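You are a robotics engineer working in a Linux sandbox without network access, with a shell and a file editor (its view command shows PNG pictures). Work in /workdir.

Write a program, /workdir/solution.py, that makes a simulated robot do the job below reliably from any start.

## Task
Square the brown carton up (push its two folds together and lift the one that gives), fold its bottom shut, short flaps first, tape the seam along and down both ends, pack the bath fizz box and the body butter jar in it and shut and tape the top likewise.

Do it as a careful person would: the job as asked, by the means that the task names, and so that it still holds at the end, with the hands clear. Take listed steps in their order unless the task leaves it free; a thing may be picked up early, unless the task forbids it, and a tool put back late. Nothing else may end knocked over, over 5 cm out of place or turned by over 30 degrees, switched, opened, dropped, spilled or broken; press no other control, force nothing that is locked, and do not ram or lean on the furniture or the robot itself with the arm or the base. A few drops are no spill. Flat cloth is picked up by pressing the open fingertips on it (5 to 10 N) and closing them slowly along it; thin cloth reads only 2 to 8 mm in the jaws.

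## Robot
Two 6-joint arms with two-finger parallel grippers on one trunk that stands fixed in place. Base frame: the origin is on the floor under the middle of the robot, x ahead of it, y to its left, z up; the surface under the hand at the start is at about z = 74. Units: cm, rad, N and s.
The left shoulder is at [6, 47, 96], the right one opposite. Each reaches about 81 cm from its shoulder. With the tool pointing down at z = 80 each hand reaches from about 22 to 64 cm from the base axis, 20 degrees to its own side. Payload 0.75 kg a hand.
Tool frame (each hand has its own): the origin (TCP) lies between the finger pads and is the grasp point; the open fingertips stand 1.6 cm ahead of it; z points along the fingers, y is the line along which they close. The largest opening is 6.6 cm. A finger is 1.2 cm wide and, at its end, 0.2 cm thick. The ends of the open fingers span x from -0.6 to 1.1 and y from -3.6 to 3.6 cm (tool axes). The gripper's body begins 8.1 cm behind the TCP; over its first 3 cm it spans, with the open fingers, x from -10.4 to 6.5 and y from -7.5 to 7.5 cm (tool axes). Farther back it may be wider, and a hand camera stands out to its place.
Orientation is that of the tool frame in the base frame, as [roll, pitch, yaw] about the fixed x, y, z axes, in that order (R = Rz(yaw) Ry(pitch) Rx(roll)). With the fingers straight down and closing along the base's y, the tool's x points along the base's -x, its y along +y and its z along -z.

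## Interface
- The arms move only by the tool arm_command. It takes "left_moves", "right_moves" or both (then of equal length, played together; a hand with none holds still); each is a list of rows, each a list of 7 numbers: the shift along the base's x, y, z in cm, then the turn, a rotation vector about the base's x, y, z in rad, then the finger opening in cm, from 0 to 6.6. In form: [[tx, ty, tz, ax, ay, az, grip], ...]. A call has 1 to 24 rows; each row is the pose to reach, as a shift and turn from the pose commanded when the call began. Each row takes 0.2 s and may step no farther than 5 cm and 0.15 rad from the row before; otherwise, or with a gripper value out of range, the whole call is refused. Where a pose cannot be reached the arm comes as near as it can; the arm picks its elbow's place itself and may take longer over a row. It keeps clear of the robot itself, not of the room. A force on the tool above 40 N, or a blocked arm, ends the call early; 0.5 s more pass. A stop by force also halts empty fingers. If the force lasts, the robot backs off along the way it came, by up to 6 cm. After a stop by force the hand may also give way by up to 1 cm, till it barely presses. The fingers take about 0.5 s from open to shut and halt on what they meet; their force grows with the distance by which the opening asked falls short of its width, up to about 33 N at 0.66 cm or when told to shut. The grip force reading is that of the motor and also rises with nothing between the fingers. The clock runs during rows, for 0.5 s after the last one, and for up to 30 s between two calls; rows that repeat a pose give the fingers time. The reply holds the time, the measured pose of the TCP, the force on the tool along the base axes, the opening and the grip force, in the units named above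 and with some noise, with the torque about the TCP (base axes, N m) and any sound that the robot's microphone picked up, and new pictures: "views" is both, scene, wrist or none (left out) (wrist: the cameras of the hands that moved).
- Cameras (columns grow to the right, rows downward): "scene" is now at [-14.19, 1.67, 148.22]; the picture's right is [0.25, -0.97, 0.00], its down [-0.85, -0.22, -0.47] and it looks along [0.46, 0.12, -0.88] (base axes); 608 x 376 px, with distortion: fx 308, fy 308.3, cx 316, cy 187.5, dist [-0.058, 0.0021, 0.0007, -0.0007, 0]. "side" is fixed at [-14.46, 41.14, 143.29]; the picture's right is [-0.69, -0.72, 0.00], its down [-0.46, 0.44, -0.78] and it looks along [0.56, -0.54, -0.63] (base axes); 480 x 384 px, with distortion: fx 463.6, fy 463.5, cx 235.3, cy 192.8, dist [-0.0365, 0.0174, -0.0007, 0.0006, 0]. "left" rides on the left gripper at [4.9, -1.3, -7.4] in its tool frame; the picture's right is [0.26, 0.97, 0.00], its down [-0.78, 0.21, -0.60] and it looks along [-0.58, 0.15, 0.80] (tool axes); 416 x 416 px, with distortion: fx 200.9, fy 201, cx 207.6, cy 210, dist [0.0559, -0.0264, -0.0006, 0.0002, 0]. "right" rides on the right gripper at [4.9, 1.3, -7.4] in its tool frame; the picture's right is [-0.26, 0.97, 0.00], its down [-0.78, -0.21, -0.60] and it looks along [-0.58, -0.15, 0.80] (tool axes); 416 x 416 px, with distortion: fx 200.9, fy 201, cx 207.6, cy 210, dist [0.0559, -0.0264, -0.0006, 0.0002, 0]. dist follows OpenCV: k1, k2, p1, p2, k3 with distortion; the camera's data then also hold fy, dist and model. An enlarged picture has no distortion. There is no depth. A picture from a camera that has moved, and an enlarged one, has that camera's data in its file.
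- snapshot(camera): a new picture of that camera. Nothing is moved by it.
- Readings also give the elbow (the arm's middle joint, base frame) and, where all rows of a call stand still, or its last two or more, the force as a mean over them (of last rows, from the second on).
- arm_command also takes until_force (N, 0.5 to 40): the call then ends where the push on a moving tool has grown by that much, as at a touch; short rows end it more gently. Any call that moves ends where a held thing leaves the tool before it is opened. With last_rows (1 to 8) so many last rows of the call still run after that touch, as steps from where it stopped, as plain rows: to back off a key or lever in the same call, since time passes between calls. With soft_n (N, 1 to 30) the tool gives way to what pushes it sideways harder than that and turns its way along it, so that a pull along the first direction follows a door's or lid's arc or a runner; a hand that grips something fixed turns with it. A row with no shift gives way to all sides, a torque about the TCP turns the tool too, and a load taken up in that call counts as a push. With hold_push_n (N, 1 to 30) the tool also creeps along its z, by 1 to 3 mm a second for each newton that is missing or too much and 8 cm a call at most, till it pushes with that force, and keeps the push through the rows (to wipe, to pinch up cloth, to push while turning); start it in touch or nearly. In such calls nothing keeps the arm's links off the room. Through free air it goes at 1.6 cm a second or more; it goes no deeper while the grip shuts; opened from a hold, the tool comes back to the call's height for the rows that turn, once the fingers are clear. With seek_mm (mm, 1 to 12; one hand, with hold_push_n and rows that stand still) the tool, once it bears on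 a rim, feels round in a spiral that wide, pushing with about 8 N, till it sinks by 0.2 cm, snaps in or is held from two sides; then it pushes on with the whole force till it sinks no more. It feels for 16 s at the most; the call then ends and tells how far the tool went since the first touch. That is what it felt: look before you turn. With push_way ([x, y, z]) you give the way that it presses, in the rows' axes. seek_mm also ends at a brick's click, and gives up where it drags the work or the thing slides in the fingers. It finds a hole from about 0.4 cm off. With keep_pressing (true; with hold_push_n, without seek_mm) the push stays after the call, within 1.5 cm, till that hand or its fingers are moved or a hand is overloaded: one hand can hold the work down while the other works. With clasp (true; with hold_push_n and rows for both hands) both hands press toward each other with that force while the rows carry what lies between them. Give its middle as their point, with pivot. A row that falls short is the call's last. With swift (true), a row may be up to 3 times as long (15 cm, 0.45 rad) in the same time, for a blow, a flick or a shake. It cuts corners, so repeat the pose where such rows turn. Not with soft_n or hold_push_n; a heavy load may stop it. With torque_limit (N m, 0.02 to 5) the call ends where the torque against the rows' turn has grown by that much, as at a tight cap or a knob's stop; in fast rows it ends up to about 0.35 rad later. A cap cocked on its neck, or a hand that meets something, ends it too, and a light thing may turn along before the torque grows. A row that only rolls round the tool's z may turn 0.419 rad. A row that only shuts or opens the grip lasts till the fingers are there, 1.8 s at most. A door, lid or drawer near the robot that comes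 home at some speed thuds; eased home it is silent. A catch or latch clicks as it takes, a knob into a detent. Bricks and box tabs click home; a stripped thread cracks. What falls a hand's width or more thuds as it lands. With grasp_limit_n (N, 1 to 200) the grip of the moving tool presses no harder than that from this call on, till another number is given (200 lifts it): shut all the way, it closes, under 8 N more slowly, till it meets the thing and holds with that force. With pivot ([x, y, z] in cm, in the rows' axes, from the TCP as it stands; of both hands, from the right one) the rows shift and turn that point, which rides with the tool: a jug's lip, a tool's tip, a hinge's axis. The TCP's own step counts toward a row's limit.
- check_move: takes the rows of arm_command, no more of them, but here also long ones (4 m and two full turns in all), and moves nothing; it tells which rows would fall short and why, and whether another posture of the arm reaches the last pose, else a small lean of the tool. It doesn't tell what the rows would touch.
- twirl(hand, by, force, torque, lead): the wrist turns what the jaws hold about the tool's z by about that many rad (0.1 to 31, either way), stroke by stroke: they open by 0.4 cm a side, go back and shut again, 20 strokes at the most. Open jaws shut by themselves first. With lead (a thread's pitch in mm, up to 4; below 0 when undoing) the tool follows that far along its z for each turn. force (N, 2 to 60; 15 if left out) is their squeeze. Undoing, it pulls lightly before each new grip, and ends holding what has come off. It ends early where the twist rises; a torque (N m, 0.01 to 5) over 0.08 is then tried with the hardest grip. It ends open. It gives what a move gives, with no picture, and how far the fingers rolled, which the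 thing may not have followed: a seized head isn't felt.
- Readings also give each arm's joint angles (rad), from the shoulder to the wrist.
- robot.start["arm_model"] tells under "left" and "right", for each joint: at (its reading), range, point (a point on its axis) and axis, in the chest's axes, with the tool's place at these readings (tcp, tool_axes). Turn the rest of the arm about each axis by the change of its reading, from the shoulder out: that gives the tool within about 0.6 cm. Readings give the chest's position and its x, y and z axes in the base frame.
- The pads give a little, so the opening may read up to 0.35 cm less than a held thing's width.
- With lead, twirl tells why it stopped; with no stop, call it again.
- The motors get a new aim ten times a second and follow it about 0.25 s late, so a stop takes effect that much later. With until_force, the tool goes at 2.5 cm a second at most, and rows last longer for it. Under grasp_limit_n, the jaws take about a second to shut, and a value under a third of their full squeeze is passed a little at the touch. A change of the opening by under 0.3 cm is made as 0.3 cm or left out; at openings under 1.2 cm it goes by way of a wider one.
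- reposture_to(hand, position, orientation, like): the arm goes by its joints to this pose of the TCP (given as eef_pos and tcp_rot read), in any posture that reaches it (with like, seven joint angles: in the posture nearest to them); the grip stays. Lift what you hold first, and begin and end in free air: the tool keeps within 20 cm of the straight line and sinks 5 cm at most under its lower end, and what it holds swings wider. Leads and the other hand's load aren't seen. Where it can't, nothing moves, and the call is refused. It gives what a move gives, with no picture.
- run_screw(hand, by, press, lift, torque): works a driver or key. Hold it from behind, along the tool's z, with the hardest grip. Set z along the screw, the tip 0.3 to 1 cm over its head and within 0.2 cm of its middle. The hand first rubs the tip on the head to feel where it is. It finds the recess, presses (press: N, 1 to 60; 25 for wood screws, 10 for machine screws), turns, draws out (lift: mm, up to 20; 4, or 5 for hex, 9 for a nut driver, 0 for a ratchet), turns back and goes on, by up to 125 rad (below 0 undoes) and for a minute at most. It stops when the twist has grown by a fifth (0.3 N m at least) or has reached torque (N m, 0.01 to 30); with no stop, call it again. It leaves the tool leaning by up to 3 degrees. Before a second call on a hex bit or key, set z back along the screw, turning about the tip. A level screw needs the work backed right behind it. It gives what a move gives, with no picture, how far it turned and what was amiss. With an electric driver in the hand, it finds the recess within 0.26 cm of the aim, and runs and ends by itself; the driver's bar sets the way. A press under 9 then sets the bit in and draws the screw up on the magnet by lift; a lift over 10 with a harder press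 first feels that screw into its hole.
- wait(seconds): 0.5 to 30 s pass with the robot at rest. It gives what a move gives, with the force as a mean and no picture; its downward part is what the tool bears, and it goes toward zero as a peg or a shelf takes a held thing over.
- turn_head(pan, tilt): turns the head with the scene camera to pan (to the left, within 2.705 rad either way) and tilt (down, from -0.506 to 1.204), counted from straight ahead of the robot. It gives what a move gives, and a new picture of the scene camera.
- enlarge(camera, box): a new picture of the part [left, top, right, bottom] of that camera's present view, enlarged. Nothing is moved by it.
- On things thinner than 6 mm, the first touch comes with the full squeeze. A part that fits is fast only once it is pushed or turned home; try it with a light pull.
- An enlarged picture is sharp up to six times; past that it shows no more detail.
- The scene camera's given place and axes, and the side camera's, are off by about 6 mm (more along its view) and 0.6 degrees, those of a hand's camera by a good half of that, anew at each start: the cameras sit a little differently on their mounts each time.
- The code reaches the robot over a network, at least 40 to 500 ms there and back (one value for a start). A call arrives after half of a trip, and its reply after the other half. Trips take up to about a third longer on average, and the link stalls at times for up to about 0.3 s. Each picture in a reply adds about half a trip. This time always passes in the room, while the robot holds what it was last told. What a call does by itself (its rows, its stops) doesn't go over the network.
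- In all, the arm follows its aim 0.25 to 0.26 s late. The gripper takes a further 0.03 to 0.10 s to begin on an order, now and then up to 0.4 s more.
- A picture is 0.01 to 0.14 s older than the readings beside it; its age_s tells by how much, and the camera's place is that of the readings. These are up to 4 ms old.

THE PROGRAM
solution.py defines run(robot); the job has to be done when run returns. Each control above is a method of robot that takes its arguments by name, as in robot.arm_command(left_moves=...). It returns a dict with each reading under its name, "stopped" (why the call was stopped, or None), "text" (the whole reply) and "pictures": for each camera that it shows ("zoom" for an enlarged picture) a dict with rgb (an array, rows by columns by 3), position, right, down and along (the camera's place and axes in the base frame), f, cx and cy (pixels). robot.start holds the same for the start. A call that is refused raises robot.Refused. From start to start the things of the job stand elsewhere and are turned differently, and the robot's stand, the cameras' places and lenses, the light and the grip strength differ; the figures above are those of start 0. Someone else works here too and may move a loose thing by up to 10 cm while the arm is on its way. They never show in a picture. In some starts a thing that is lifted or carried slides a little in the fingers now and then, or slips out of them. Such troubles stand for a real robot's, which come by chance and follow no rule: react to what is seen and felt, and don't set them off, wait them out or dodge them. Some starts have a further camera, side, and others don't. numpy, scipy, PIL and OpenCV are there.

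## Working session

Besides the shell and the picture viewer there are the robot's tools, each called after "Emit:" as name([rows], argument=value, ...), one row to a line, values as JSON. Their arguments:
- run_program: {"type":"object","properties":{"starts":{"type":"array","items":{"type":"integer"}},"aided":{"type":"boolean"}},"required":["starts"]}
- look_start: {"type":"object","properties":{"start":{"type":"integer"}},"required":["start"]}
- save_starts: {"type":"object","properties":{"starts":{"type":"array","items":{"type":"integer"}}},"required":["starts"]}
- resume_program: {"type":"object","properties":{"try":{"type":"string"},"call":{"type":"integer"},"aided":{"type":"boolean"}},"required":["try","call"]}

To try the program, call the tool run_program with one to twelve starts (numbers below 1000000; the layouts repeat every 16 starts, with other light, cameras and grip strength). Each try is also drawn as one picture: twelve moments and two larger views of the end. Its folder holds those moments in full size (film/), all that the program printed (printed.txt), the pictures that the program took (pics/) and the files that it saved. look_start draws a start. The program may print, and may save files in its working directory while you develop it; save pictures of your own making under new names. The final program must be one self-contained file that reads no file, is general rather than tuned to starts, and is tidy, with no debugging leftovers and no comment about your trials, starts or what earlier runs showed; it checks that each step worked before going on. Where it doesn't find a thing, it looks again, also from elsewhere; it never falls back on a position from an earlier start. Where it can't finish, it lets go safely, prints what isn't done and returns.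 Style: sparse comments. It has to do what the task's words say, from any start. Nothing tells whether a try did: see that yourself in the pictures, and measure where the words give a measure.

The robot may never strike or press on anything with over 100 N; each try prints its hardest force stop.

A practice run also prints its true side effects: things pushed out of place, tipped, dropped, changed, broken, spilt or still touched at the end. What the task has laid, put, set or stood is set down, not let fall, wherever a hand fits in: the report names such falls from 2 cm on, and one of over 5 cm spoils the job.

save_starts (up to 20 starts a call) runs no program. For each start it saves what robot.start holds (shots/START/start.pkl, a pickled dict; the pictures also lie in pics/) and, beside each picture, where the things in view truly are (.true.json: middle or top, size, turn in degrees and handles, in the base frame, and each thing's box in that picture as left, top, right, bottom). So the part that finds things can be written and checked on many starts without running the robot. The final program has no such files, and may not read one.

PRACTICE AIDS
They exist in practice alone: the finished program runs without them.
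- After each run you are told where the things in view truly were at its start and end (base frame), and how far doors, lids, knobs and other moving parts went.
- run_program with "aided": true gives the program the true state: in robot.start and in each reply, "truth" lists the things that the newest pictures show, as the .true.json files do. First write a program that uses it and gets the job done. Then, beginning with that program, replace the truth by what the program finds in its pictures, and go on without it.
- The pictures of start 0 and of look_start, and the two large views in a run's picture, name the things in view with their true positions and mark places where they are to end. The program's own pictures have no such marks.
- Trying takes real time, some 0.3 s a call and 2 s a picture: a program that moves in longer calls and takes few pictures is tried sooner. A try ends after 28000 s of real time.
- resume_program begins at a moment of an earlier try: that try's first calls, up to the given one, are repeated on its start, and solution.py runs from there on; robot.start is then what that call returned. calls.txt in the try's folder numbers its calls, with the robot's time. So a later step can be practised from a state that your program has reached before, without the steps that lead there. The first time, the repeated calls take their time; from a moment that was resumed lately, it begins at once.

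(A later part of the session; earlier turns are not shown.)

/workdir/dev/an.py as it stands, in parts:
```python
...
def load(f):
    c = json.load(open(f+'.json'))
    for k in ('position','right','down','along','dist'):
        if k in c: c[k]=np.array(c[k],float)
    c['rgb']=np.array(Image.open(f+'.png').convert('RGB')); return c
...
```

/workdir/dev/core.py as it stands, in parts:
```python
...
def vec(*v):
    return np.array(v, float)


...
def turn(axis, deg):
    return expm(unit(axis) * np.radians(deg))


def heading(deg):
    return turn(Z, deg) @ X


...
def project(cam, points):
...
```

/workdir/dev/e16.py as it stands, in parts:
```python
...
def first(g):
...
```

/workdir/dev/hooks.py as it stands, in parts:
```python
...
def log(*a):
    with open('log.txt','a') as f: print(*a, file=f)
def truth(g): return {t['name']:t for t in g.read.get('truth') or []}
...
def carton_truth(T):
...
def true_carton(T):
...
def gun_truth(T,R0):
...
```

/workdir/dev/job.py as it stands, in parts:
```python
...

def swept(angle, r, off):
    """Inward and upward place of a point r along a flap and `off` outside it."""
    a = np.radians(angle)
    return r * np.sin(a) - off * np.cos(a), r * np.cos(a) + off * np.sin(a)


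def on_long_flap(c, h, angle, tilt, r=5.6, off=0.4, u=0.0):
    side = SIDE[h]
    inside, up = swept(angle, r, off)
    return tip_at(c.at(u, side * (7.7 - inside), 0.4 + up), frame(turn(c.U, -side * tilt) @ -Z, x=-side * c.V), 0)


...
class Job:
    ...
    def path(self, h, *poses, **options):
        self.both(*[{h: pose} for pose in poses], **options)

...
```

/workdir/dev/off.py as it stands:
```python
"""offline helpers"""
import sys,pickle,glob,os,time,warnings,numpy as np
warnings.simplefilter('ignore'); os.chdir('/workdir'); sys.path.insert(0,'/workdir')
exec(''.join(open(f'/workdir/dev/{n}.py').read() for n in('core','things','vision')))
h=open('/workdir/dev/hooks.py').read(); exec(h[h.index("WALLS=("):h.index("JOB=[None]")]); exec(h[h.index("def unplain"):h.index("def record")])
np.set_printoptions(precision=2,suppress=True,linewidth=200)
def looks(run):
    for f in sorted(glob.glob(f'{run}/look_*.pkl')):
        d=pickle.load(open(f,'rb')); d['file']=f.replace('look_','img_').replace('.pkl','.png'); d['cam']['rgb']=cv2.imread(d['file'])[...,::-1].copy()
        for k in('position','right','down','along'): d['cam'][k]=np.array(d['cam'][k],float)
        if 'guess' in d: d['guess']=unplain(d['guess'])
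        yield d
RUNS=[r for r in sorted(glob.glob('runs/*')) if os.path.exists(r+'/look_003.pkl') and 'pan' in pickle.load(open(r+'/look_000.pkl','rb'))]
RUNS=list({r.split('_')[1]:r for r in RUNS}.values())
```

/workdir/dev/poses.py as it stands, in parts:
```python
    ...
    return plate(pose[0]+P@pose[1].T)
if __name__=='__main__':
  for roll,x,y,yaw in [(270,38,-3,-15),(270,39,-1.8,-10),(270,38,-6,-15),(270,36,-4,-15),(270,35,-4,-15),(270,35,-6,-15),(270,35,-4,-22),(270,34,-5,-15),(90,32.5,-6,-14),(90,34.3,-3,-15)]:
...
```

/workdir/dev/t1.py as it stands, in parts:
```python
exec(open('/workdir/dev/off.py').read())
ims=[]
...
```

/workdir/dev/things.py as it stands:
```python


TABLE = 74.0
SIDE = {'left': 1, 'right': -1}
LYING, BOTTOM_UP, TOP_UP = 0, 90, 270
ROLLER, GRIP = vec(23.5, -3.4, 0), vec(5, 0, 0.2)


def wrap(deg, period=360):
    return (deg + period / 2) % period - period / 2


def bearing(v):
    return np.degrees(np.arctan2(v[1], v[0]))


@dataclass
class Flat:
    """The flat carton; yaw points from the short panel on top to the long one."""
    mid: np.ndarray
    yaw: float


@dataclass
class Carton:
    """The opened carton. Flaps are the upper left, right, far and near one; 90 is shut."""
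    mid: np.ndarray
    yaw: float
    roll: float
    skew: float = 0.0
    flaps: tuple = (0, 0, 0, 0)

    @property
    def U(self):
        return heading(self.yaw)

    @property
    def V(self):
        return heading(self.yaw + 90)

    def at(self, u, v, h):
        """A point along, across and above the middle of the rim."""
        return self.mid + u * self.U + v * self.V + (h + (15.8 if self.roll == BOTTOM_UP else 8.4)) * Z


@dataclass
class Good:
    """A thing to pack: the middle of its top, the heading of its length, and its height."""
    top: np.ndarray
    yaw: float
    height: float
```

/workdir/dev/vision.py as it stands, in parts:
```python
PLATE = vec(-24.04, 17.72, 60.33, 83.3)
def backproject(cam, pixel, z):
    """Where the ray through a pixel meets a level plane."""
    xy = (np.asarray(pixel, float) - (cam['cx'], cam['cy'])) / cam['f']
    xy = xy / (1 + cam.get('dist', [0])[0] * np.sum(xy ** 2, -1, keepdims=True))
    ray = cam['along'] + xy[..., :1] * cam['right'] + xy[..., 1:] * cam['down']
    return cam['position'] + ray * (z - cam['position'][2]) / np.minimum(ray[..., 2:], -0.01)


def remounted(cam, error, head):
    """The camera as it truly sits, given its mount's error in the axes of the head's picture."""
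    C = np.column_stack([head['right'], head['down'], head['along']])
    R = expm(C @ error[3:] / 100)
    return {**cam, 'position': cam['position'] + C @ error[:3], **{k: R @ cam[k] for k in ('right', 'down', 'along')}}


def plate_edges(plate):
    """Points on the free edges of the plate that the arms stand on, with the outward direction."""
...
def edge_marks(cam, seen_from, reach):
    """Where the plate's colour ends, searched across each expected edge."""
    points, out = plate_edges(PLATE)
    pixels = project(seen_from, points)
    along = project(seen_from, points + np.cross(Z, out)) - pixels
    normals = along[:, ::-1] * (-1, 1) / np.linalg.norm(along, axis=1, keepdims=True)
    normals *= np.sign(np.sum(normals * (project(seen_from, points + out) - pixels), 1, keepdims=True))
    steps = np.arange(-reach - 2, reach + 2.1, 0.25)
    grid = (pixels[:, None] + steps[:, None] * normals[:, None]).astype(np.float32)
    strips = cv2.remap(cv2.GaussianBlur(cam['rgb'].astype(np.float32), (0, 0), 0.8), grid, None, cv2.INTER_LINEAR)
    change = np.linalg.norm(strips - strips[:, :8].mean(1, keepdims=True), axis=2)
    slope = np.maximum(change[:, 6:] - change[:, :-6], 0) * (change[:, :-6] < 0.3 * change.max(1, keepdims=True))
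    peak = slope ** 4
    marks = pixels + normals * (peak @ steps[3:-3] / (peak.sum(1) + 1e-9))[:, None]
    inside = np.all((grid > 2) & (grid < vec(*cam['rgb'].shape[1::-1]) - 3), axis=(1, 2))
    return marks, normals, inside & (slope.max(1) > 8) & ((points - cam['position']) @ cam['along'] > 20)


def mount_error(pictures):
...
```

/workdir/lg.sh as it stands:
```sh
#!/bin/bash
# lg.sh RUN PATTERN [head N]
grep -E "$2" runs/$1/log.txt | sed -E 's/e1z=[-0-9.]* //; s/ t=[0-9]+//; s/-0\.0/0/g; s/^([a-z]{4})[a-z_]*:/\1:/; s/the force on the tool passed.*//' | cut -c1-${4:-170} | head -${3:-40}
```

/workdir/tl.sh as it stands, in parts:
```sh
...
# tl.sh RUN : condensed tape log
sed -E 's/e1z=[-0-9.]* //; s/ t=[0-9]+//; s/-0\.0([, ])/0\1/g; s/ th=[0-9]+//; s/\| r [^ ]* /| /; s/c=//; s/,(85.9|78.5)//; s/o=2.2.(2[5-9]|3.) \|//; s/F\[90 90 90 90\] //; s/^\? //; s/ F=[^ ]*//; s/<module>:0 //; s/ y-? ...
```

View /workdir/pics/m.png

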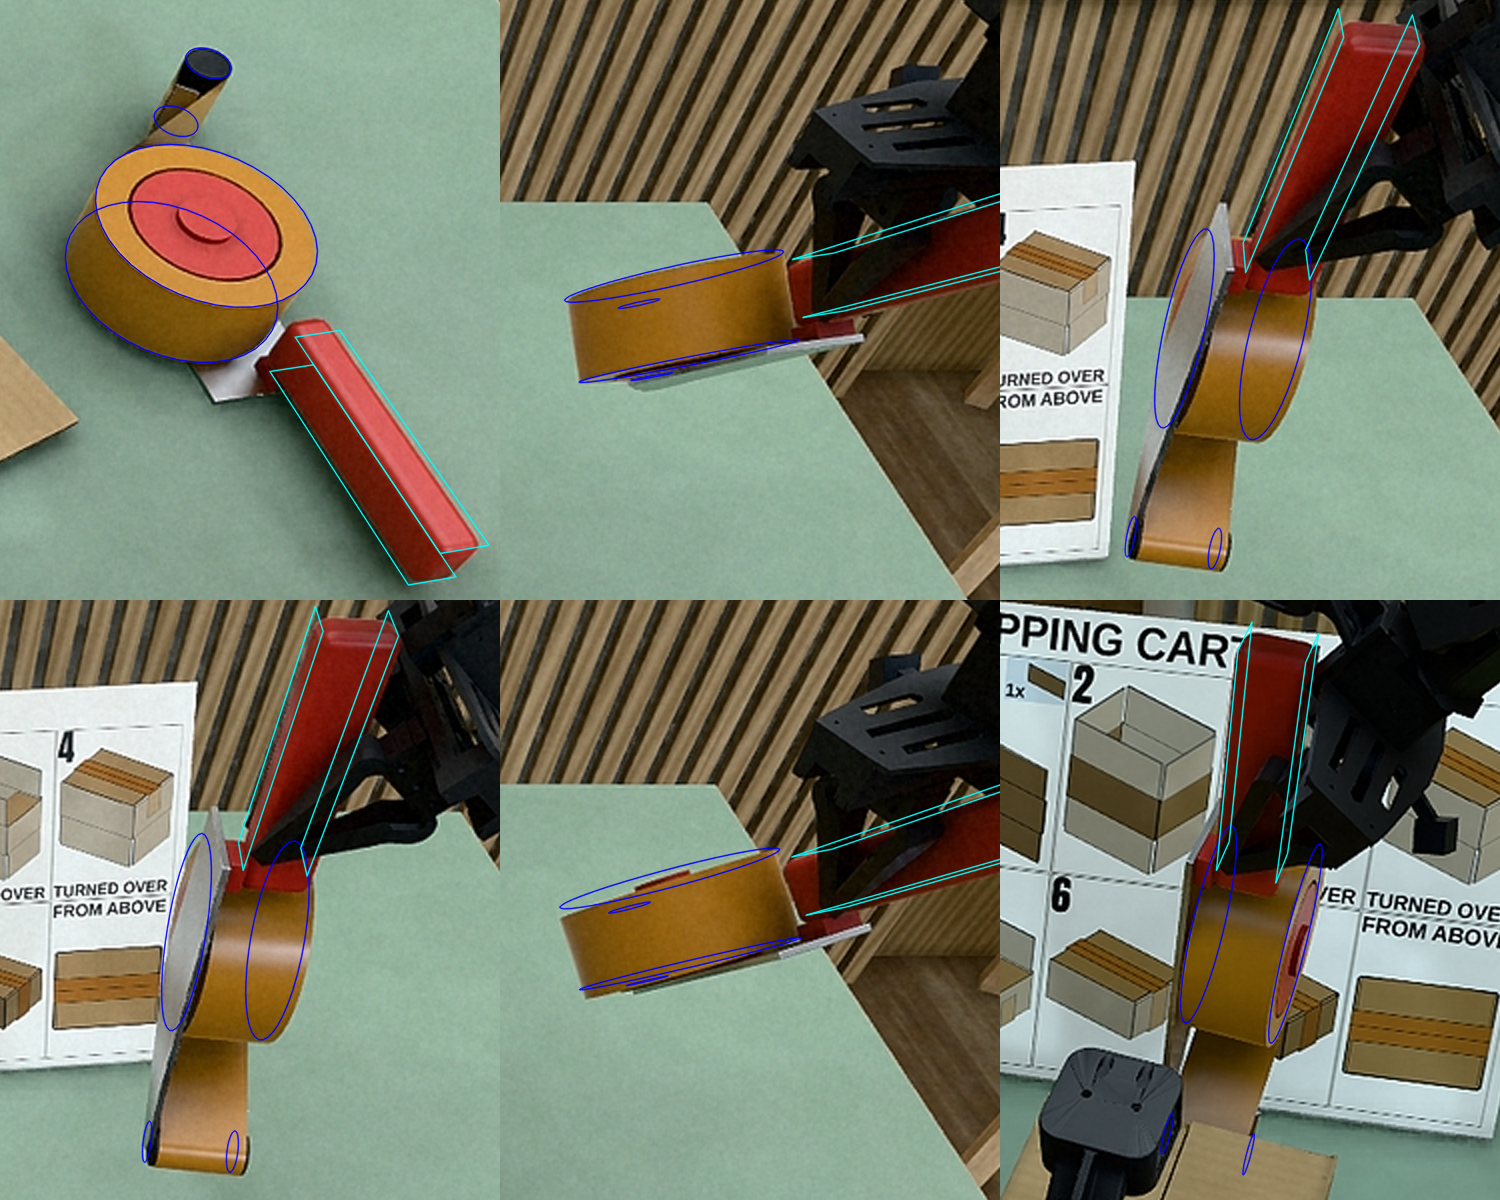

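```bash
cd /workdir && cp dev/vision0.py dev/vision.py && cat >> dev/vision.py <<'E'


def ramp(x, edge, width):
    return np.clip((x - edge) / width, -1, 1)


def log_colours(rgb):
    return np.log(cv2.GaussianBlur(rgb.astype(np.float32), (0, 0), 0.9) + 6)


def table_colour(cam):
    """The colour of the table, which is the least red thing there, as this camera sees it."""
    points = np.array([(x, y, TABLE) for x in range(22, 57) for y in range(-45, 36)])
    u, v = project(cam, points[(points - cam['position']) @ cam['along'] > 15]).astype(int).T
    inside = (u >= 0) & (v >= 0) & (u < cam['rgb'].shape[1]) & (v < cam['rgb'].shape[0])
    logs = log_colours(cam['rgb'])[v[inside], u[inside]]
    logs = logs[logs[:, 1] > np.median(logs[:, 1]) - 0.4]
    red = logs[:, 0] - logs[:, 1]
    return np.median(logs[red < np.percentile(red, 15) + 0.05], axis=0)


class Picture:
    """Compares models, which are lists of (material, corners of a convex part), with a picture."""

    def __init__(self, cam, table):
        self.cam = cam
        r, g, b = np.moveaxis(log_colours(cam['rgb']) - table, 2, 0)
        red, yellow, light = r - g, g - b, np.maximum(np.maximum(r, b) - 0.15, g)
        warm = np.minimum(ramp(red, 0.16, 0.05), ramp(yellow, 0, 0.05))
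        scarlet = np.minimum(ramp(red - 0.6 * np.maximum(yellow, 0), 0.5, 0.1), ramp(yellow, -0.27, 0.05))
        gold = np.minimum(np.minimum(warm, -scarlet), ramp(yellow - 0.25 * red, 0.33, 0.08))
        pale = np.minimum(-ramp(yellow, -0.07, 0.04), -scarlet)
        robot = (light < -0.4) & (pale > -0.5) & (red < 0.3) | (light < -1.7)

        def rating(shows, hides):
            """1 where a pixel shows the material, 0 where it shows what may hide it, else down to -1."""
            return np.where(robot | hides, 0, shows).astype(np.float32)

        self.rating = {'card': rating(warm, scarlet > 0),
                       'red': rating(scarlet, False),
                       'tape': rating(np.maximum(gold, np.minimum(warm, -0.15)), scarlet > 0),
                       'jar': rating(np.maximum(gold, np.minimum(warm, -0.5)), False),
                       'box': rating(pale, gold > 0),
                       'robot': 2 * robot.astype(np.float32) - 1}

    def cover(self, model):
        """The ratings of the pixels that the model covers; later parts hide earlier ones."""
        pixels = project(self.cam, np.concatenate([corners for _, corners in model]))
        size = self.cam['rgb'].shape[1::-1]
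        low, high = (np.clip(edge, 0, size).astype(int) for edge in (pixels.min(0), pixels.max(0) + 2))
        if np.any(high <= low):
            return np.zeros(0)
        canvas, materials = np.zeros((high - low)[::-1], np.uint8), list(self.rating)
        pixels = np.clip((pixels - low) * 16, -1e5, 1e5).astype(np.int32)
        for material, corners in model:
            part, pixels = pixels[:len(corners)], pixels[len(corners):]
            cv2.fillConvexPoly(canvas, cv2.convexHull(part), materials.index(material) + 1 if material else 0, shift=4)
        return np.concatenate([self.rating[m][low[1]:high[1], low[0]:high[0]][canvas == materials.index(m) + 1]
                               for m in {m for m, _ in model if m}])

    def fit(self, model, start, spread, trust=20, rounds=24):
        """Evolves the model's parameters to the best match, drawn to `start` by `trust`."""
        rng, at, shape = np.random.default_rng(0), np.zeros(len(start)), np.eye(len(start))

        def score(x):
            return self.cover(model(*(start + x * spread))).sum() - trust * x @ x

        for _ in range(rounds):
            steps = rng.standard_normal((12 + 3 * len(at), len(at))) @ shape.T
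            steps = np.r_[steps, -steps]
            best = steps[np.argsort([-score(at + step) for step in steps])[:len(steps) // 5]]
            at += best.mean(0)
            shape = np.linalg.cholesky(0.4 * shape @ shape.T + 0.6 * best.T @ best / len(best))
        return start + at * spread

    def match(self, model):
        """The shares of the model's outline that the picture bears out and that it speaks against."""
        rated = self.cover(model)
        return np.array([np.sum(rated > 0.5), np.sum(rated < -0.7)]) / max(len(rated), 1)

    def blobs(self, material, z, width):
        """Middles of the patches of a material on the table that are at least so many cm wide, largest first."""
        mask = (self.rating[material] > 0).astype(np.uint8)
        points = backproject(self.cam, np.dstack(np.indices(mask.shape)[::-1]), z)
        mask[(points[..., 0] < 15) | (points[..., 0] > 60) | (np.abs(points[..., 1] + 13) > 53)] = 0
        size = max(2, int(width * self.cam['f'] / 100))
        n, labels = cv2.connectedComponents(cv2.morphologyEx(mask, cv2.MORPH_OPEN, np.ones((size, size))))
        return [patch.mean(0) for patch in sorted((points[labels == k] for k in range(1, n)), key=len, reverse=True)]


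def block(xs, ys, zs):
    return np.array([(x, y, z) for x in xs for y in ys for z in zs], float)


def drum(x, y, radius, zs):
    return np.array([(x, y, z) + radius * heading(a) for a in range(0, 360, 15) for z in zs])


def placed(model, p, R):
    return [(material, p + corners @ R.T) for material, corners in model]


def on_table(model):
    return lambda x, y, yaw: placed(model, vec(x, y, TABLE), turn(Z, yaw))


FLAT = [('card', block((-18.1, 18.1), (-11.7, 11.7), (0.3, 0.9)))]
BOX = [('box', block((-6.25, 6.25), (-2.4, 2.4), (0.9, 5.9)))]
JAR = [('jar', drum(0, 0, 2.8, (0.9, 6.3)))]
GUN = [(None, np.r_[drum(12.9, 2.6, 5.6, (-2.7,)), block((4, 24), (-3, 2), (-2.7,))]),
       ('red', block((-5.9, 6.8), (-1.1, 1.1), (-1.55, 1.55))),
       ('tape', np.r_[block((17.7,), (5.1,), (-2.4, 2.4)), block((22.4,), (-4,), (-2.4, 2.4))]),
       ('tape', drum(23.5, -3.4, 1.2, (-2.4, 2.4))),
       ('tape', drum(12.9, 2.6, 5.4, (-2.4, 2.4))),
       ('red', drum(12.9, 2.6, 3.6, (2.4,)))]


def gun_model(p, R, eye):
    return placed(GUN if (eye - p) @ R[:, 2] > 0 else GUN[1:-1] + GUN[:1], p, R)


def carton_model(c):
    if c.roll == LYING:
        long, short, tube = turn(c.U, c.skew) @ Z, c.V, c.U
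        mid = c.mid + (10.68 * long[2] + 0.2) * Z
    else:
        long, short, tube = c.U, heading(c.yaw + 90 + c.skew), Z
        mid = c.at(0, 0, -3.9)
    model = []
    for out, along, angle, (far, half, hinge) in zip((short, -short, long, -long), (long, long, short, short), c.flaps,
                                                     2 * [(7.85, 10.7, 4.3)] + 2 * [(10.85, 7.7, 3.9)]):
        wall, ends = mid + far * out, np.array([[-half], [half]]) * along
        inside, up = swept(angle, 7.6, 0)
        profile = wall - (4.5 if c.roll == TOP_UP else hinge + 7.6) * tube, wall + hinge * tube
        tip = profile[1] - inside * out + up * tube
        model += [('card', np.r_[profile[0] + ends, profile[1] + ends]),
                  ('card', np.r_[profile[1] + 0.97 * ends, tip + 0.97 * ends])]
    if c.roll == TOP_UP:
        model.append(('card', c.mid + block((-10.7, 10.7), (-7.7, 7.7), (0.6,)) @ np.array([long, short, tube])))
    return model
E
python3 - <<'E'
import re
s=open('/workdir/dev/job.py').read()
i=s.index('def swept'); j=s.index('def on_long_flap')
open('/workdir/dev/things.py','a').write('\n\n'+s[i:j].rstrip()+'\n'); open('/workdir/dev/job.py','w').write(s[:i]+s[j:])
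E
cat > dev/t2.py <<'E'
exec(open('/workdir/dev/off.py').read())
import collections
from multiprocessing import Pool
def one(r):
    L=list(looks(r)); e,_=mount_error([d['cam'] for d in L[:4]]); tab=table_colour(L[3]['cam']); rng=np.random.default_rng(1); out=[]
    for i,d in enumerate(L):
        if d['kind']!='carton': continue
        t=true_carton(d['truth']); g=d['guess']
        if t is None or t.roll!=g.roll or abs(t.skew)>40: print(r,i,d['tag'],'skip',t); continue
        t0=time.time(); pic=Picture(remounted(d['cam'],e,L[3]['cam']),tab)
        def mk(x,y,yaw,skew,l,rr): return Carton(vec(x,y,TABLE),yaw,g.roll,skew,(l,rr,*np.nan_to_num(g.flaps[2:])))
        s=vec(*g.mid[:2],g.yaw,g.skew,*np.nan_to_num(g.flaps[:2]))+rng.normal(size=6)*(1,1,3,3,3,3)
        c=mk(*pic.fit(lambda *x:carton_model(mk(*x)),s,vec(2,2,7,6,6,6)))
        out.append((d['tag']+f' {g.roll}',np.r_[c.mid[:2]-t.mid[:2],c.yaw-t.yaw,(abs(c.skew) if g.roll==0 else c.skew)-t.skew,np.subtract(c.flaps,t.flaps)[:2],pic.match(carton_model(c)),time.time()-t0],r,i))
    return out
if __name__=='__main__':
    R=sum(Pool(2).map(one,RUNS),[]); G=collections.defaultdict(list)
    for k,v,r,i in R: G[k].append(v)
    for k,v in G.items(): v=np.array(v); print(f'{k:18s} {len(v):2d}',np.nanmean(v,0)[:6],np.nanstd(v,0)[:6],'min/max',v[:,6].min().round(2),v[:,7].max().round(2),v[:,8].mean().round(1))
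    pickle.dump(R,open('/tmp/R.pkl','wb'))
E
OMP_NUM_THREADS=1 python3 dev/t2.py
```

```text
runs/046_start13 14 roll_over:33 skip Carton(mid=array([33.74, -5.61, 74.  ]), yaw=np.float64(-18.671661645587076), roll=0, skew=np.float64(-45.0), flaps=(0, 0, 0, 0))
square_up:4 0      11 [-0.05  0.12  0.19 -0.16  2.75  0.01] [0.17 0.16 0.4  0.65 1.99 1.64] min/max 0.94 0.02 0.5
roll_over:2 0       6 [-0.03  0.03 -0.05 -0.    1.98  0.37] [0.12 0.16 0.36 0.72 1.86 2.36] min/max 0.95 0.02 0.5
roll_over:34 90    14 [ 0.28 -0.31  1.59 -0.1  -4.14  4.56] [ 0.21  0.24  1.97  2.66 10.4  11.43] min/max 0.91 0.04 0.5
roll_over:42 90     5 [-0.   -0.13 -0.04 -0.17 -0.15  4.69] [0.13 0.21 0.4  0.58 0.94 3.63] min/max 0.9 0.02 0.5
square_up:2 0       1 [-0.05  0.04  0.73 -0.57  5.28 -0.31] [0. 0. 0. 0. 0. 0.] min/max 0.95 0.02 0.5
roll_over:33 0      3 [  0.64  -0.58 -16.88  13.43   1.63   6.81] [ 1.07  0.65 23.15 15.13  0.74  5.49] min/max 0.81 0.09 0.5
roll_over:41 0      1 [-0.1  -0.08 -1.36  2.87  0.05  3.5 ] [0. 0. 0. 0. 0. 0.] min/max 0.96 0.01 0.5
roll_over:3 0       6 [-0.09  0.18  0.42 -0.33  2.88  0.14] [0.2  0.12 0.45 0.59 1.5  0.49] min/max 0.94 0.02 0.4
roll_over:33 90    11 [ 0.54 -0.1  -0.09 -0.1   0.85 -0.21] [0.48 0.13 0.41 1.85 4.91 7.84] min/max 0.92 0.06 0.5
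roll_over:40 90     6 [-0.02 -0.09 -0.13 -0.41  0.07  3.94] [0.22 0.09 0.35 0.83 0.91 3.39] min/max 0.92 0.03 0.4
splay:2 90          6 [-0.02 -0.1  -0.06 -0.22  0.06  4.02] [0.21 0.09 0.41 0.77 1.01 3.33] min/max 0.91 0.02 0.5
splay:13 90         6 [-0.08 -0.07  0.1   0.02  2.06  3.72] [0.12 0.07 0.23 0.35 1.17 1.11] min/max 0.94 0.02 0.5
fold:2 90           6 [-0.08 -0.07  0.06  0.03  2.14  3.64] [0.13 0.04 0.29 0.36 1.72 1.38] min/max 0.94 0.02 0.5
fold:13 90          6 [-0.02  0.05  0.02 -1.    0.59  1.66] [0.12 0.15 0.14 0.16 4.23 1.47] min/max 0.69 0.01 0.5
fold:28 90          6 [-0.07  0.1   0.44 -0.49  4.95 -1.28] [0.17 0.13 0.22 0.73 1.09 0.5 ] min/max 0.91 0.02 0.5
fold:35 90          6 [-0.19  0.06  0.04  0.01  0.65 -0.24] [0.4  0.11 0.31 3.71 1.83 1.89] min/max 0.47 0.02 0.4
tape:2 90           6 [-0.19  0.07  0.05 -0.02  2.13 -0.34] [0.38 0.11 0.31 3.77 2.53 1.41] min/max 0.47 0.02 0.4
tape:64 90          5 [-0.09 -0.    0.31 -1.93 -0.38 -5.3 ] [0.24 0.13 0.35 1.2  1.85 1.42] min/max 0.95 0.02 0.5
roll_over:3 90      5 [-0.2   0.01  0.26  0.66 -2.84 -4.26] [0.44 0.16 0.32 4.16 5.68 1.15] min/max 0.95 0.02 0.4
roll_over:40 270    4 [-0.07  0.01  0.06 -3.19  1.09  0.66] [0.12 0.1  0.17 0.38 0.34 0.4 ] min/max 0.97 0.02 0.4
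splay:2 270         4 [-0.05  0.01  0.04 -3.27  1.13  0.53] [0.12 0.1  0.13 0.42 0.32 0.44] min/max 0.97 0.02 0.5
splay:13 270        4 [-0.18 -0.15  0.08 -0.3   1.84  3.65] [0.11 0.12 0.05 0.35 0.49 0.45] min/max 0.97 0.02 0.5
pack:3 270          8 [-0.13 -0.13 -0.09  0.04  1.45  2.25] [0.14 0.11 0.12 0.69 1.39 2.61] min/max 0.92 0.07 0.5
pack:17 270         7 [-0.1  -0.13 -0.08 -0.07  1.46  2.02] [0.15 0.13 0.09 0.67 1.6  3.01] min/max 0.92 0.07 0.5
fold:2 270          3 [-0.08 -0.15 -0.08 -0.42  1.32  3.06] [0.18 0.16 0.02 0.11 0.45 1.47] min/max 0.92 0.06 0.5
fold:13 270         3 [-0.04 -0.14 -0.13 -0.73 -2.5   2.74] [0.18 0.12 0.09 0.28 4.31 0.95] min/max 0.69 0.06 0.5
fold:28 270         3 [ 0.03 -0.05  0.22  1.02  4.31 -0.77] [0.11 0.13 0.05 0.08 0.68 0.16] min/max 0.95 0.02 0.4
fold:35 270         3 [-0.05 -0.05 -0.12 -1.46 -0.11  1.92] [0.13 0.12 0.07 1.52 0.59 2.99] min/max 0.49 0.02 0.4
tape:2 270          3 [-0.05 -0.04 -0.18 -1.63 -0.01  3.57] [0.12 0.1  0.13 1.21 1.93 1.58] min/max 0.49 0.02 0.4
tape:64 270         2 [ 0.21 -0.16  0.27 -0.85  5.48 -2.7 ] [0.03 0.14 0.17 0.08 1.2  0.05] min/max 0.97 0.02 0.4
```

```bash
cd /workdir && cat > dev/t3.py <<'E'
exec(open('/workdir/dev/off.py').read())
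import collections
from multiprocessing import Pool
def one(r):
    L=list(looks(r)); e,_=mount_error([d['cam'] for d in L[:4]]); tab=table_colour(L[3]['cam']); rng=np.random.default_rng(1); out=[]
    for i,d in enumerate(L):
        k=d['kind']; T=d['truth']
        if k not in('flat','box','jar','gun'): continue
        t0=time.time(); pic=Picture(remounted(d['cam'],e,L[3]['cam']),tab); eye=pic.cam['position']
        if k=='flat':
            t=carton_truth(T)
            if t is None: continue
            t=vec(*t.c[:2],bearing(t.R[:,0])); m=on_table(FLAT)
        elif k=='gun':
            if d['guess'][0][2]>78: continue
            o,R=gun_truth(T,d['guess'][1]); t=vec(*o[:2],bearing(R[:,0])); m=on_table(placed(GUN,2.9*Z,np.eye(3)))
        else:
            t=T.get({'box':'bath fizz box','jar':'body butter jar'}[k])
            if not t: continue
            t=vec(*t['centre'][:2],t['yaw']); m=on_table(BOX if k=='box' else JAR)
        x=pic.fit(m,t+rng.normal(size=3)*(1,1,5),vec(1.5,1.5,8*(k!='jar')))
        out.append((k+' '+d['tag'][:4],np.r_[(x-t)*(1,1,k!='jar'),pic.match(m(*x)),time.time()-t0],r,i))
    return out
if __name__=='__main__':
    R=sum(Pool(2).map(one,RUNS),[]); G=collections.defaultdict(list)
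    for k,v,r,i in R: G[k].append(v)
    for k,v in G.items(): v=np.array(v); print(f'{k:18s} {len(v):2d}',np.nanmean(v,0)[:3],np.nanstd(v,0)[:3],'min/max',v[:,3].min().round(2),v[:,4].max().round(2),v[:,5].mean().round(1))
    for k,v,r,i in R:
        if np.abs(v[:2]).max()>0.45 or abs(v[2])>2: print(k,v,r,i)
    for k,v,r,i in pickle.load(open('/tmp/R.pkl','rb')):
        if k=='roll_over:33 90': print(v,r,i)
E
OMP_NUM_THREADS=1 python3 dev/t3.py; python3 - <<'E'
exec(open('/workdir/dev/off.py').read())
import json
for r in sorted(glob.glob('runs/0[4-6]*')):
    if not os.path.exists(r+'/truth.jsonl'): continue
    last={}
    for l in open(r+'/truth.jsonl'):
        d=json.loads(l)
        for t in d['truth'] or []:
            n=t['name']
            if n in('bath fizz box','body butter jar','red tape gun') or 'board' in n:
                c=np.array(t['centre'])
                if n in last and np.linalg.norm(c-last[n])>1 and abs(c[2]-last[n][2])<0.1 and c[2]<77.8 and c[2]>76.5: print(r,d['tag'],n,last[n],c)
                last[n]=c
E
```

```text
multiprocessing.pool.RemoteTraceback: 
"""
Traceback (most recent call last):
  File "/workdir/dev/t3.py", line 16, in one
    o,R=gun_truth(T,d['guess'][1]); t=vec(*o[:2],bearing(R[:,0])); m=on_table(placed(GUN,2.9*Z,np.eye(3)))
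    ^^^
TypeError: cannot unpack non-iterable NoneType object
"""

The above exception was the direct cause of the following exception:

Traceback (most recent call last):
  File "/workdir/dev/t3.py", line 25, in <module>
    R=sum(Pool(2).map(one,RUNS),[]); G=collections.defaultdict(list)
          ~~~~~~~~~~~^^^^^^^^^^
TypeError: cannot unpack non-iterable NoneType object
```

```bash
cd /workdir && sed -i "s/if d\['guess'\]\[0\]\[2\]>78: continue/if d['guess'][0][2]>78 or 'red tape gun' not in T: continue/" dev/t3.py && OMP_NUM_THREADS=1 python3 dev/t3.py
```

```text
box surv           14 [-0.14 -0.06 -0.03] [0.11 0.1  0.32] min/max 0.43 0.25 0.1
jar surv           14 [-0.25 -0.12  0.  ] [0.13 0.13 0.  ] min/max 0.4 0.11 0.1
gun surv           14 [-0.05  0.2  -0.46] [0.09 0.07 0.16] min/max 0.67 0.05 0.2
flat arra          58 [-0.11 -0.06  0.73] [0.12 0.11 0.44] min/max 0.86 0.02 0.1
gun take            5 [-0.17  0.25 -0.55] [0.15 0.07 0.16] min/max 0.67 0.04 0.2
box pick            8 [-0.22 -0.1  -0.08] [0.17 0.11 0.37] min/max 0.4 0.14 0.1
jar pick            8 [0.48 0.1  0.  ] [1.07 0.4  0.  ] min/max 0.11 0.11 0.1
jar pick [1.97 0.71 0.   0.13 0.08 0.1 ] runs/066_start16 48
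jar pick [1.69 0.06 0.   0.11 0.01 0.09] runs/066_start25 47
box surv [-0.5  -0.24 -0.27  0.71  0.    0.1 ] runs/066_start26 4
jar surv [-0.66 -0.35  0.    0.66  0.    0.1 ] runs/066_start26 5
flat arra [-0.73 -0.08  0.47  0.98  0.01  0.11] runs/066_start26 11
box pick [-0.51 -0.24 -0.24  0.7   0.    0.09] runs/066_start26 37
box pick [-0.5  -0.22 -0.11  0.4   0.01  0.1 ] runs/066_start26 39
jar pick [-0.64 -0.32 -0.    0.67  0.    0.09] runs/066_start26 42
jar pick [1.9  0.8  0.   0.14 0.09 0.09] runs/066_start28 44
[ 0.06 -0.16  0.51 -2.46  0.71 -0.9   0.96  0.01  0.64] runs/066_start16 18
[ 0.14 -0.11  0.59 -1.62  1.65 -0.75  0.97  0.01  0.46] runs/066_start16 19
[ 0.03 -0.28 -0.61  2.03 -1.87 11.95  0.93  0.02  0.53] runs/066_start17 18
[  1.31  -0.37  -0.18  -3.11  14.27 -21.23   0.92   0.06   0.43] runs/066_start19 14
[ 1.09 -0.11 -0.54  0.25 -1.97  0.9   0.98  0.01  0.45] runs/066_start25 16
[ 1.03 -0.05 -0.42  0.65 -1.38  0.74  0.98  0.01  0.49] runs/066_start25 17
[ 0.97 -0.1  -0.47  1.07 -2.85  2.13  0.98  0.01  0.45] runs/066_start25 18
[ 0.17 -0.04  0.2   0.18  3.62 -3.16  0.96  0.02  0.41] runs/066_start26 14
[-0.11  0.08  0.3  -2.21  3.73 -2.72  0.97  0.02  0.42] runs/066_start26 15
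[ 0.57 -0.   -0.22  1.75 -3.26  4.99  0.97  0.02  0.41] runs/066_start28 14
[ 0.61  0.04 -0.17  2.39 -3.31  5.74  0.96  0.02  0.42] runs/066_start28 15
```

```bash
cd /workdir && for s in 25 28 19; do ./lg.sh 066_start$s 'roll_over:(2[89]|3)' 7 200; done; cat > dev/t1.py <<'E'
exec(open('/workdir/dev/off.py').read())
import itertools
P=[d['cam'] for d in itertools.islice(looks('runs/066_start26'),4)]
e,m=mount_error(P); pts=plate_edges(PLATE)[0]; np.set_printoptions(precision=1)
for c in P:
    mk,n,g=edge_marks(c,remounted(c,e,c),4); r=np.sum((project(remounted(c,e,c),pts)-mk)*n,1); print(c['age_s'],c['position'],[np.percentile(r[s][g[s]],(10,50,90)) if g[s].any() else None for s in(slice(0,50),slice(50,100),slice(100,150))])
E
python3 dev/t1.py
```

```text
roll:29 c=35.4,-7.4,93.0 y-3 th=95 pitch=-30 | l 35.8,0.2,95.9 e=0.5,0.5,-0.4 F=-2,9,-8 | r 34.8,-14.8,96.2 e=0.4,-0.5,-0.2 F=10,-7,-9 
roll:29 c=34.5,-6.7,93.7 y-11 th=97 F[-0 0 0 0] pitch=-60 | l 1.3,7.6,6.1 e=0.5,0.5,-0.3 F=-9,14,4 | r 1.8,-7.5,5.9 e=0.2,-0.5,-0.5 F=2,-8,4 
roll:29 c=34.0,-6.1,90.1 y-17 th=99 F[-0 0 0 0] | l 2.2,7.6,0.9 e=0.7,0.6,-0.2 F=-11,14,6 | r 2.7,-7.6,0.9 e=0.3,-0.4,-0.2 F=3,-8,4 
roll:30 c=34.1,-6.0,87.3 y-17 th=100 F[-0 0 0 0] | l 2.0,7.7,-1.8 e=0.8,0.7,-0.2 F=-9,14,6 | r 2.9,-7.6,-1.9 e=0.4,-0.4,-0.3 F=-5,-12,7 
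roll:36 c=34.1,-5.9,87.2 y-17 th=87 F[-0 0 0 0] | l 3.7,7.8,-1.9 e=1.0,0.8,-0.3 F=-9,16,6 | r 1.2,-7.7,-2.0 e=0.0,-0.2,-0.4 F=3,-7,-12 
roll:36 c=34.1,-5.8,87.2 y-17 th=90 F[-0 0 0 0] | l 3.4,7.8,-2.0 e=1.0,0.9,-0.4 F=16,-1,-10 | r 1.5,-7.7,-1.9 e=0,-0.2,-0.3 F=-8,-8,-3 
roll:37 c=34.0,-6.2,85.9 y-15 th=89 F[-0 0 0 0] | l 2.7,10.8,-2.3 e=0,0.0,-0.3 F=10,-7,-10 | r 1.3,-10.9,-2.1 e=0.0,0.1,-0.1 F=5,3,-11 
roll:29 c=34.1,-7.4,92.5 y-7 th=89 pitch=-30 | l 35.1,0.2,96.1 e=0.4,0.3,-0.3 F=-1,7,-8 | r 33.6,-14.9,96.1 e=0.2,-0.3,-0.3 F=8,-6,-8 
roll:29 c=33.3,-6.6,93.2 y-9 th=89 F[0 0 0 0] pitch=-60 | l 2.2,7.7,6.3 e=0.2,0.5,-0.2 F=-10,11,4 | r 2.0,-7.6,6.2 e=0.0,-0.2,-0.2 F=3,-4,5 
roll:29 c=32.8,-5.9,89.5 y-14 th=89 F[0 0 0 0] pitch=-88 | l 3.4,7.6,1.0 e=0.2,0.5,-0.1 F=-9,10,5 | r 3.2,-7.6,0.9 e=-0.1,-0.1,-0.2 F=3,-3,4 
roll:30 c=32.9,-5.9,86.8 y-13 th=88 F[0 0 0 0] pitch=-88 | l 3.5,7.6,-1.8 e=0.3,0.6,-0.2 F=-9,11,5 | r 3.1,-7.6,-1.8 e=0,0,-0.2 F=-6,-10,8 
roll:36 c=32.8,-5.9,86.7 y-13 th=90 F[0 0 0 0] pitch=-87 | l 3.2,7.6,-1.9 e=0.3,0.5,-0.4 F=9,-1,-6 | r 3.4,-7.6,-1.9 e=0.0,-0.1,-0.3 F=-8,-7,7 
roll:37 c=33.0,-6.0,85.9 y-14 th=90 F[0 0 0 0] | l 2.7,10.7,-2.0 e=-0.2,0.1,0.0 F=10,-7,-9 | r 3.3,-11.0,-2.1 e=0.1,0,-0.1 F=6,4,-10 
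roll:38 c=33.0,-6.0,85.9 y-14 th=90 F[0 0 0 0] | l 2.8,14.5,14.1 e=-0.3,-0.1,0.0 F=-1,-0,-6 | r 2.9,-15.2,14.1 e=-0.1,-0.2,0.1 F=-1,-0,-8 
roll:29 c=34.1,-6.0,92.7 y-3 th=84 pitch=-30 | l 35.7,0.5,95.8 e=0.7,0.5,-0.5 F=2,6,-7 | r 33.0,-13.9,95.8 e=0.0,-0.2,-0.5 F=4,-4,-10 
roll:29 c=33.7,-5.4,94.1 y-10 th=86 F[0 0 0 0] pitch=-58 | l 2.5,6.6,6.2 e=0.8,0.7,-0.2 F=-8,14,4 | r 1.8,-8.2,6.2 e=0.1,-0.3,-0.2 F=1,-7,4 
roll:29 c=33.5,-5.1,90.8 y-14 th=90 F[0 0 0 0] pitch=-74 | l 3.3,6.5,0.9 e=0.7,0.6,-0.2 F=-8,12,5 | r 2.9,-8.2,0.9 e=0.0,-0.3,-0.2 F=-8,-12,6 
roll:30 c=33.6,-5.1,88.1 y-15 th=89 F[0 0 0 0] pitch=-74 | l 3.2,6.5,-1.7 e=0.8,0.6,-0.1 F=-8,12,6 | r 2.8,-8.2,-1.7 e=0.0,-0.2,-0.1 F=-8,-10,8 
roll:37 c=33.5,-5.1,85.9 y-14 th=89 F[0 -0 0 0] | l 2.6,9.8,-2.4 e=-0.1,0.0,-0.4 F=9,-7,-10 | r 2.8,-11.8,-2.2 e=0.0,0.1,-0.2 F=6,3,-11 
roll:38 c=33.5,-5.1,85.9 y-14 th=89 F[0 -0 0 0] | l 2.4,13.9,14.1 e=-0.2,0.1,0.0 F=-2,-1,-6 | r 2.8,-15.8,14.0 e=0.0,0.1,-0.1 F=-1,-0,-9 
roll:39 c=33.5,-5.1,85.9 y-14 th=89 F[0 -0 0 0] | l 16.8,17.0,19.3 e=-0.1,-0.2,0.2 F=2,0,-7 | r 19.2,-19.0,14.5 e=-0.1,0.0,-0.1 F=1,-3,-8 
0.039 [-16.3   3.7 147.5] [array([-2.8, -0.5,  0.7]), array([-0.5, -0.3, -0.1]), array([0.1, 0.2, 0.4])]
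0.02 [-16.3  -3.7 147.5] [array([-3.1,  0.1,  0.9]), array([-0.4, -0.1,  0.1]), array([0.5, 0.6, 0.7])]
0.019 [-14.9   0.  147.5] [array([-3.5, -1.3, -0.6]), array([-0.6, -0.3, -0.1]), array([-0. ,  0.3,  0.4])]
0.023 [-12.5   0.  150. ] [array([-3.6, -0.9,  0.4]), None, array([-0.1,  0. ,  0.1])]
```

```bash
cd /workdir && for s in 066_start16 066_start25 066_start26 066_start28 066_start17 065_start7; do echo $s; awk '/== 8/{f=1} /== 9/{f=0} f' runs/$s/log.txt | grep -E 'roll_over:(2[7-9]|3[0-7])' | sed -E 's/e1z=[-0-9.]* //; s/ t=[0-9]+//; s/-0\.0/0/g; s/roll_over//; s/th=[0-9]+ //; s/F\[[^]]*\] //' | tail -4 | cut -c1-170; done; for s in 16 17 26; do ./lg.sh 066_start$s 'roll_over:(30|36)' 1 200; done; python3 - <<'E'
import cv2
im=cv2.imread('/workdir/runs/066_start26/img_002.png'); cv2.imwrite('/workdir/pics/m.png',cv2.resize(im[90:210,100:520],None,fx=3,fy=3,interpolation=cv2.INTER_CUBIC))
E
```

```text
066_start16
:29 c=36.1,-3.0,84.6 y-10 pitch=59 | l 1.8,8.1,4.1 e=0.8,0.8,-0.6 F=-8,14,3 | r 0.6,-7.7,4.2 e=0.2,-0.4,-0.5 F=-9,-12,5 
:29 c=36.4,-2.4,78.5 y-13 | l 2.8,8.0,0.4 e=1.0,0.6,0.3 F=-6,14,8 | r 1.6,-7.9,-0.4 e=0.0,-0.4,-0.5 F=-9,-10,7 
:30 c=36.5,-2.5,78.5 y-14 | l 3.1,8.0,0.4 e=1.5,0.2,3.0 F=-1,17,30 | r 1.8,-7.9,-3.2 e=0.1,-0.6,-0.6 F=-9,-13,8 
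:37 c=36.5,-2.6,78.5 y-15 | l 1.8,11.2,-2.2 e=0.1,-0.1,0.8 F=6,-5,-3 | r 1.5,-11.1,-3.0 e=0.0,-0.1,0 F=5,4,-9 
066_start25
:29 c=40.8,-6.9,85.9 y-18 pitch=60 | l -3.9,7.8,4.5 e=0.7,0.5,-0.3 F=-10,13,3 | r -3.7,-7.6,4.1 e=0.0,-0.3,-0.6 F=-8,-8,5 
:29 c=39.6,-6.3,78.7 y-17 | l -1.4,8.1,-0.2 e=0.6,0.5,-0.3 F=-7,14,5 | r -1.4,-7.7,-0.3 e=-0.1,-0.2,-0.4 F=-9,-8,7 
:30 c=39.6,-6.4,78.5 y-17 | l -1.0,7.9,-0.3 e=1.1,0.2,2.3 F=1,15,24 | r -1.3,-7.8,-3.3 e=0,-0.5,-0.7 F=-10,-13,8 
:37 c=39.7,-6.5,78.5 y-17 | l -2.3,11.3,-2.7 e=0,0,0.3 F=11,-8,-6 | r -1.3,-11.0,-3.1 e=0,0.0,-0.1 F=5,3,-11 
066_start26
:29 c=37.4,-2.8,85.4 y-12 pitch=59 | l 0.4,7.7,4.3 e=0.8,0.9,-0.4 F=-8,14,3 | r -0.3,-7.8,4.4 e=0.2,-0.4,-0.4 F=-10,-13,6 
:29 c=37.8,-2.2,78.5 y-15 | l 1.3,7.7,0.1 e=1.1,0.8,0.0 F=-6,15,5 | r 0.7,-8.0,-0.2 e=0.2,-0.4,-0.3 F=-9,-10,7 
:30 c=37.8,-2.4,78.5 y-15 | l 1.8,7.6,0.1 e=1.6,0.5,2.6 F=-3,18,27 | r 0.9,-8.0,-3.1 e=0.3,-0.5,-0.5 F=-10,-13,8 
:37 c=37.8,-2.5,78.5 y-15 | l 0.4,10.6,-2.2 e=0.1,-0.3,0.8 F=6,-5,-2 | r 0.3,-11.5,-3.3 e=-0.1,0.1,-0.3 F=6,4,-11 
066_start28
:29 c=38.8,-3.6,86.3 y-16 pitch=60 | l -1.4,7.8,4.2 e=1.1,1.0,-0.5 F=-9,16,3 | r -1.8,-7.5,4.0 e=0.0,-0.4,-0.8 F=-11,-14,4 
:29 c=39.6,-3.0,78.5 y-17 | l -0.8,7.8,0.2 e=1.2,0.8,0.1 F=-7,15,8 | r -1.1,-7.7,-0.5 e=0.0,-0.4,-0.6 F=-11,-12,7 
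:30 c=39.6,-3.2,78.5 y-17 | l -0.3,7.7,0.2 e=1.8,0.5,2.8 F=0,18,30 | r -1.2,-7.8,-3.3 e=0,-0.6,-0.7 F=-10,-16,9 
:37 c=39.6,-3.2,78.5 y-17 | l -1.8,10.9,-2.1 e=0.2,-0.2,0.9 F=6,-5,-2 | r -1.2,-11.3,-3.2 e=0,0.1,-0.2 F=7,4,-9 
066_start17
:29 c=35.5,-3.2,84.2 y-10 pitch=59 | l 2.4,8.7,4.5 e=0.8,0.7,-0.3 F=-10,14,4 | r 0.8,-7.9,4.4 e=0.1,-0.4,-0.3 F=-10,-13,5 
:29 c=36.6,-2.6,78.5 y-14 | l 2.1,8.2,1.1 e=0.7,0.2,1.0 F=-11,17,16 | r 1.5,-8.0,-0.2 e=0.1,-0.2,-0.2 F=-9,-9,6 
:30 c=37.1,-3.0,78.5 y-15 | l 2.2,8.3,1.1 e=1.2,-0.1,3.6 F=-6,18,35 | r 1.3,-8.0,-3.1 e=0.2,-0.6,-0.5 F=-9,-13,8 
:37 c=37.1,-3.0,78.5 y-15 | l 2.2,8.4,0.7 e=0.0,0,0.0 F=-0,-0,-1 | r 1.4,-8.0,-3.5 e=0.1,0.0,0.1 F=2,0,-3  STOP row 2 (left hand): the force on the tool passed its limit 
065_start7
:29 c=37.1,-2.2,84.8 y-13 pitch=60 | l 0.8,7.4,4.3 e=0.8,0.7,-0.5 F=-9,13,3 | r 0.1,-8.0,4.3 e=0.3,-0.4,-0.5 F=-10,-13,5 
:29 c=37.0,-1.9,78.5 y-15 | l 1.9,7.5,-0.2 e=0.8,0.7,-0.3 F=-6,14,5 | r 1.5,-8.1,-0.3 e=0.2,-0.3,-0.4 F=-9,-8,7 
:30 c=37.1,-2.2,78.5 y-15 | l 2.2,7.4,-0.3 e=1.3,0.3,2.2 F=-2,17,26 | r 1.5,-8.1,-3.3 e=0.2,-0.6,-0.7 F=-11,-13,8 
:37 c=37.1,-2.2,78.5 y-15 | l 1.2,10.7,-2.2 e=0.2,-0.2,0.8 F=8,-6,-3 | r 1.2,-11.5,-3.2 e=0.0,0.0,-0.2 F=6,4,-10 
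roll:30 c=32.8,-5.9,85.9 y-12 th=79 F[0 0 0 0] | l 4.0,8.0,-1.5 e=0.6,0.6,0.1 F=-7,11,8 | r 3.1,-7.7,-1.4 e=0.1,-0.1,0.1 F=-6,-6,8 
roll:30 c=32.4,-6.2,85.9 y-12 th=89 F[0 0 0 0] | l 4.9,9.2,-0.9 e=1.2,0.8,0.7 F=-6,14,10 | r 4.1,-8.1,-1.1 e=0.7,-0.3,0.4 F=-9,-13,13 
roll:30 c=33.8,-6.0,86.5 y-12 th=76 F[0 0 0 0] pitch=-88 | l 2.8,7.5,-1.9 e=0.4,0.4,-0.3 F=-4,6,4 | r 2.0,-7.8,-1.7 e=-0.1,0.0,-0.1 F=-6,-6,8 
```

View /workdir/pics/m.png

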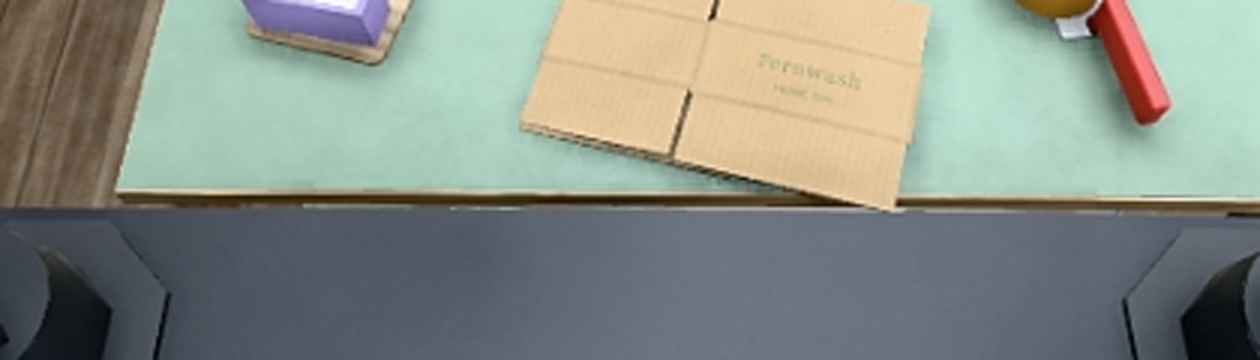

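```bash
cd /workdir && python3 - <<'E'
s=open('dev/vision.py').read()
old=s[s.index("    strips = cv2.remap"):s.index("    marks = pixels + normals")]
new='''    strips = cv2.remap(cv2.GaussianBlur(cam['rgb'].astype(np.float32), (0, 0), 0.6), grid, None, cv2.INTER_LINEAR)
    change = np.linalg.norm(strips - strips[:, :8].mean(1, keepdims=True), axis=2)
    slope = np.maximum(change[:, 6:] - change[:, :-6], 0) * (np.maximum.accumulate(change, 1)[:, :-6] < 22)
    peak = slope ** 4
'''
s=s.replace(old,new).replace("slope.max(1) > 8","slope.max(1) > 18")
open('dev/vision.py','w').write(s)
E
cat > dev/t1.py <<'E'
exec(open('/workdir/dev/off.py').read())
import itertools
P={r:[d['cam'] for d in itertools.islice(looks(r),4)] for r in RUNS}
for it in range(3):
    E={}; F={}; M=[]
    for r,pics in P.items():
        t=time.time(); e,m=mount_error(pics); E[r]=e; M.append(m); F[r]=[edge_marks(c,remounted(c,e,c),4) for c in pics]
    def res(x):
        pts=plate_edges([*x[:3],83.3])[0]; out=[]
        for i,r in enumerate(P):
            e=x[4+6*i:10+6*i]
            out+=[np.sum((project(remounted(c,e,c),pts)-m)*n,1)[g] for c,(m,n,g) in zip(P[r],F[r])]+[e/5]
        return np.concatenate(out)
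    s=least_squares(res,np.r_[PLATE,np.concatenate(list(E.values()))],loss='soft_l1',f_scale=0.3); PLATE[:3]=s.x[:3]; print(PLATE,s.x[4:].reshape(-1,6).mean(0),s.x[4:].reshape(-1,6).std(0),np.array(M))
print([[int(f[2].sum()) for f in F[r]] for r in F])
E
python3 dev/t1.py
```

```text
[-24.11  17.67  60.35  83.3 ] [ 0.11  0.14  0.04 -0.15  0.17 -0.26] [0.27 0.51 0.8  0.68 0.48 0.53] [0.17 0.18 0.17 0.16 0.21 0.2  0.17 0.18 0.18 0.13 0.14 0.1  0.23 0.15]
[-24.1   17.67  60.36  83.3 ] [ 0.11  0.14  0.04 -0.15  0.17 -0.25] [0.27 0.51 0.8  0.68 0.47 0.53] [0.14 0.19 0.14 0.12 0.22 0.18 0.17 0.17 0.16 0.12 0.14 0.13 0.22 0.16]
[-24.1   17.67  60.36  83.3 ] [ 0.11  0.14  0.04 -0.14  0.17 -0.25] [0.27 0.51 0.8  0.68 0.47 0.53] [0.14 0.19 0.14 0.12 0.21 0.18 0.16 0.17 0.16 0.11 0.15 0.13 0.22 0.16]
[[88, 91, 118, 52], [88, 98, 79, 50], [91, 97, 120, 50], [92, 91, 128, 51], [79, 100, 104, 49], [78, 96, 127, 52], [90, 99, 133, 51], [97, 99, 145, 54], [95, 99, 79, 50], [90, 98, 142, 64], [91, 95, 112, 50], [95, 100, 61, 50], [90, 98, 133, 48], [90, 97, 143, 54]]
```

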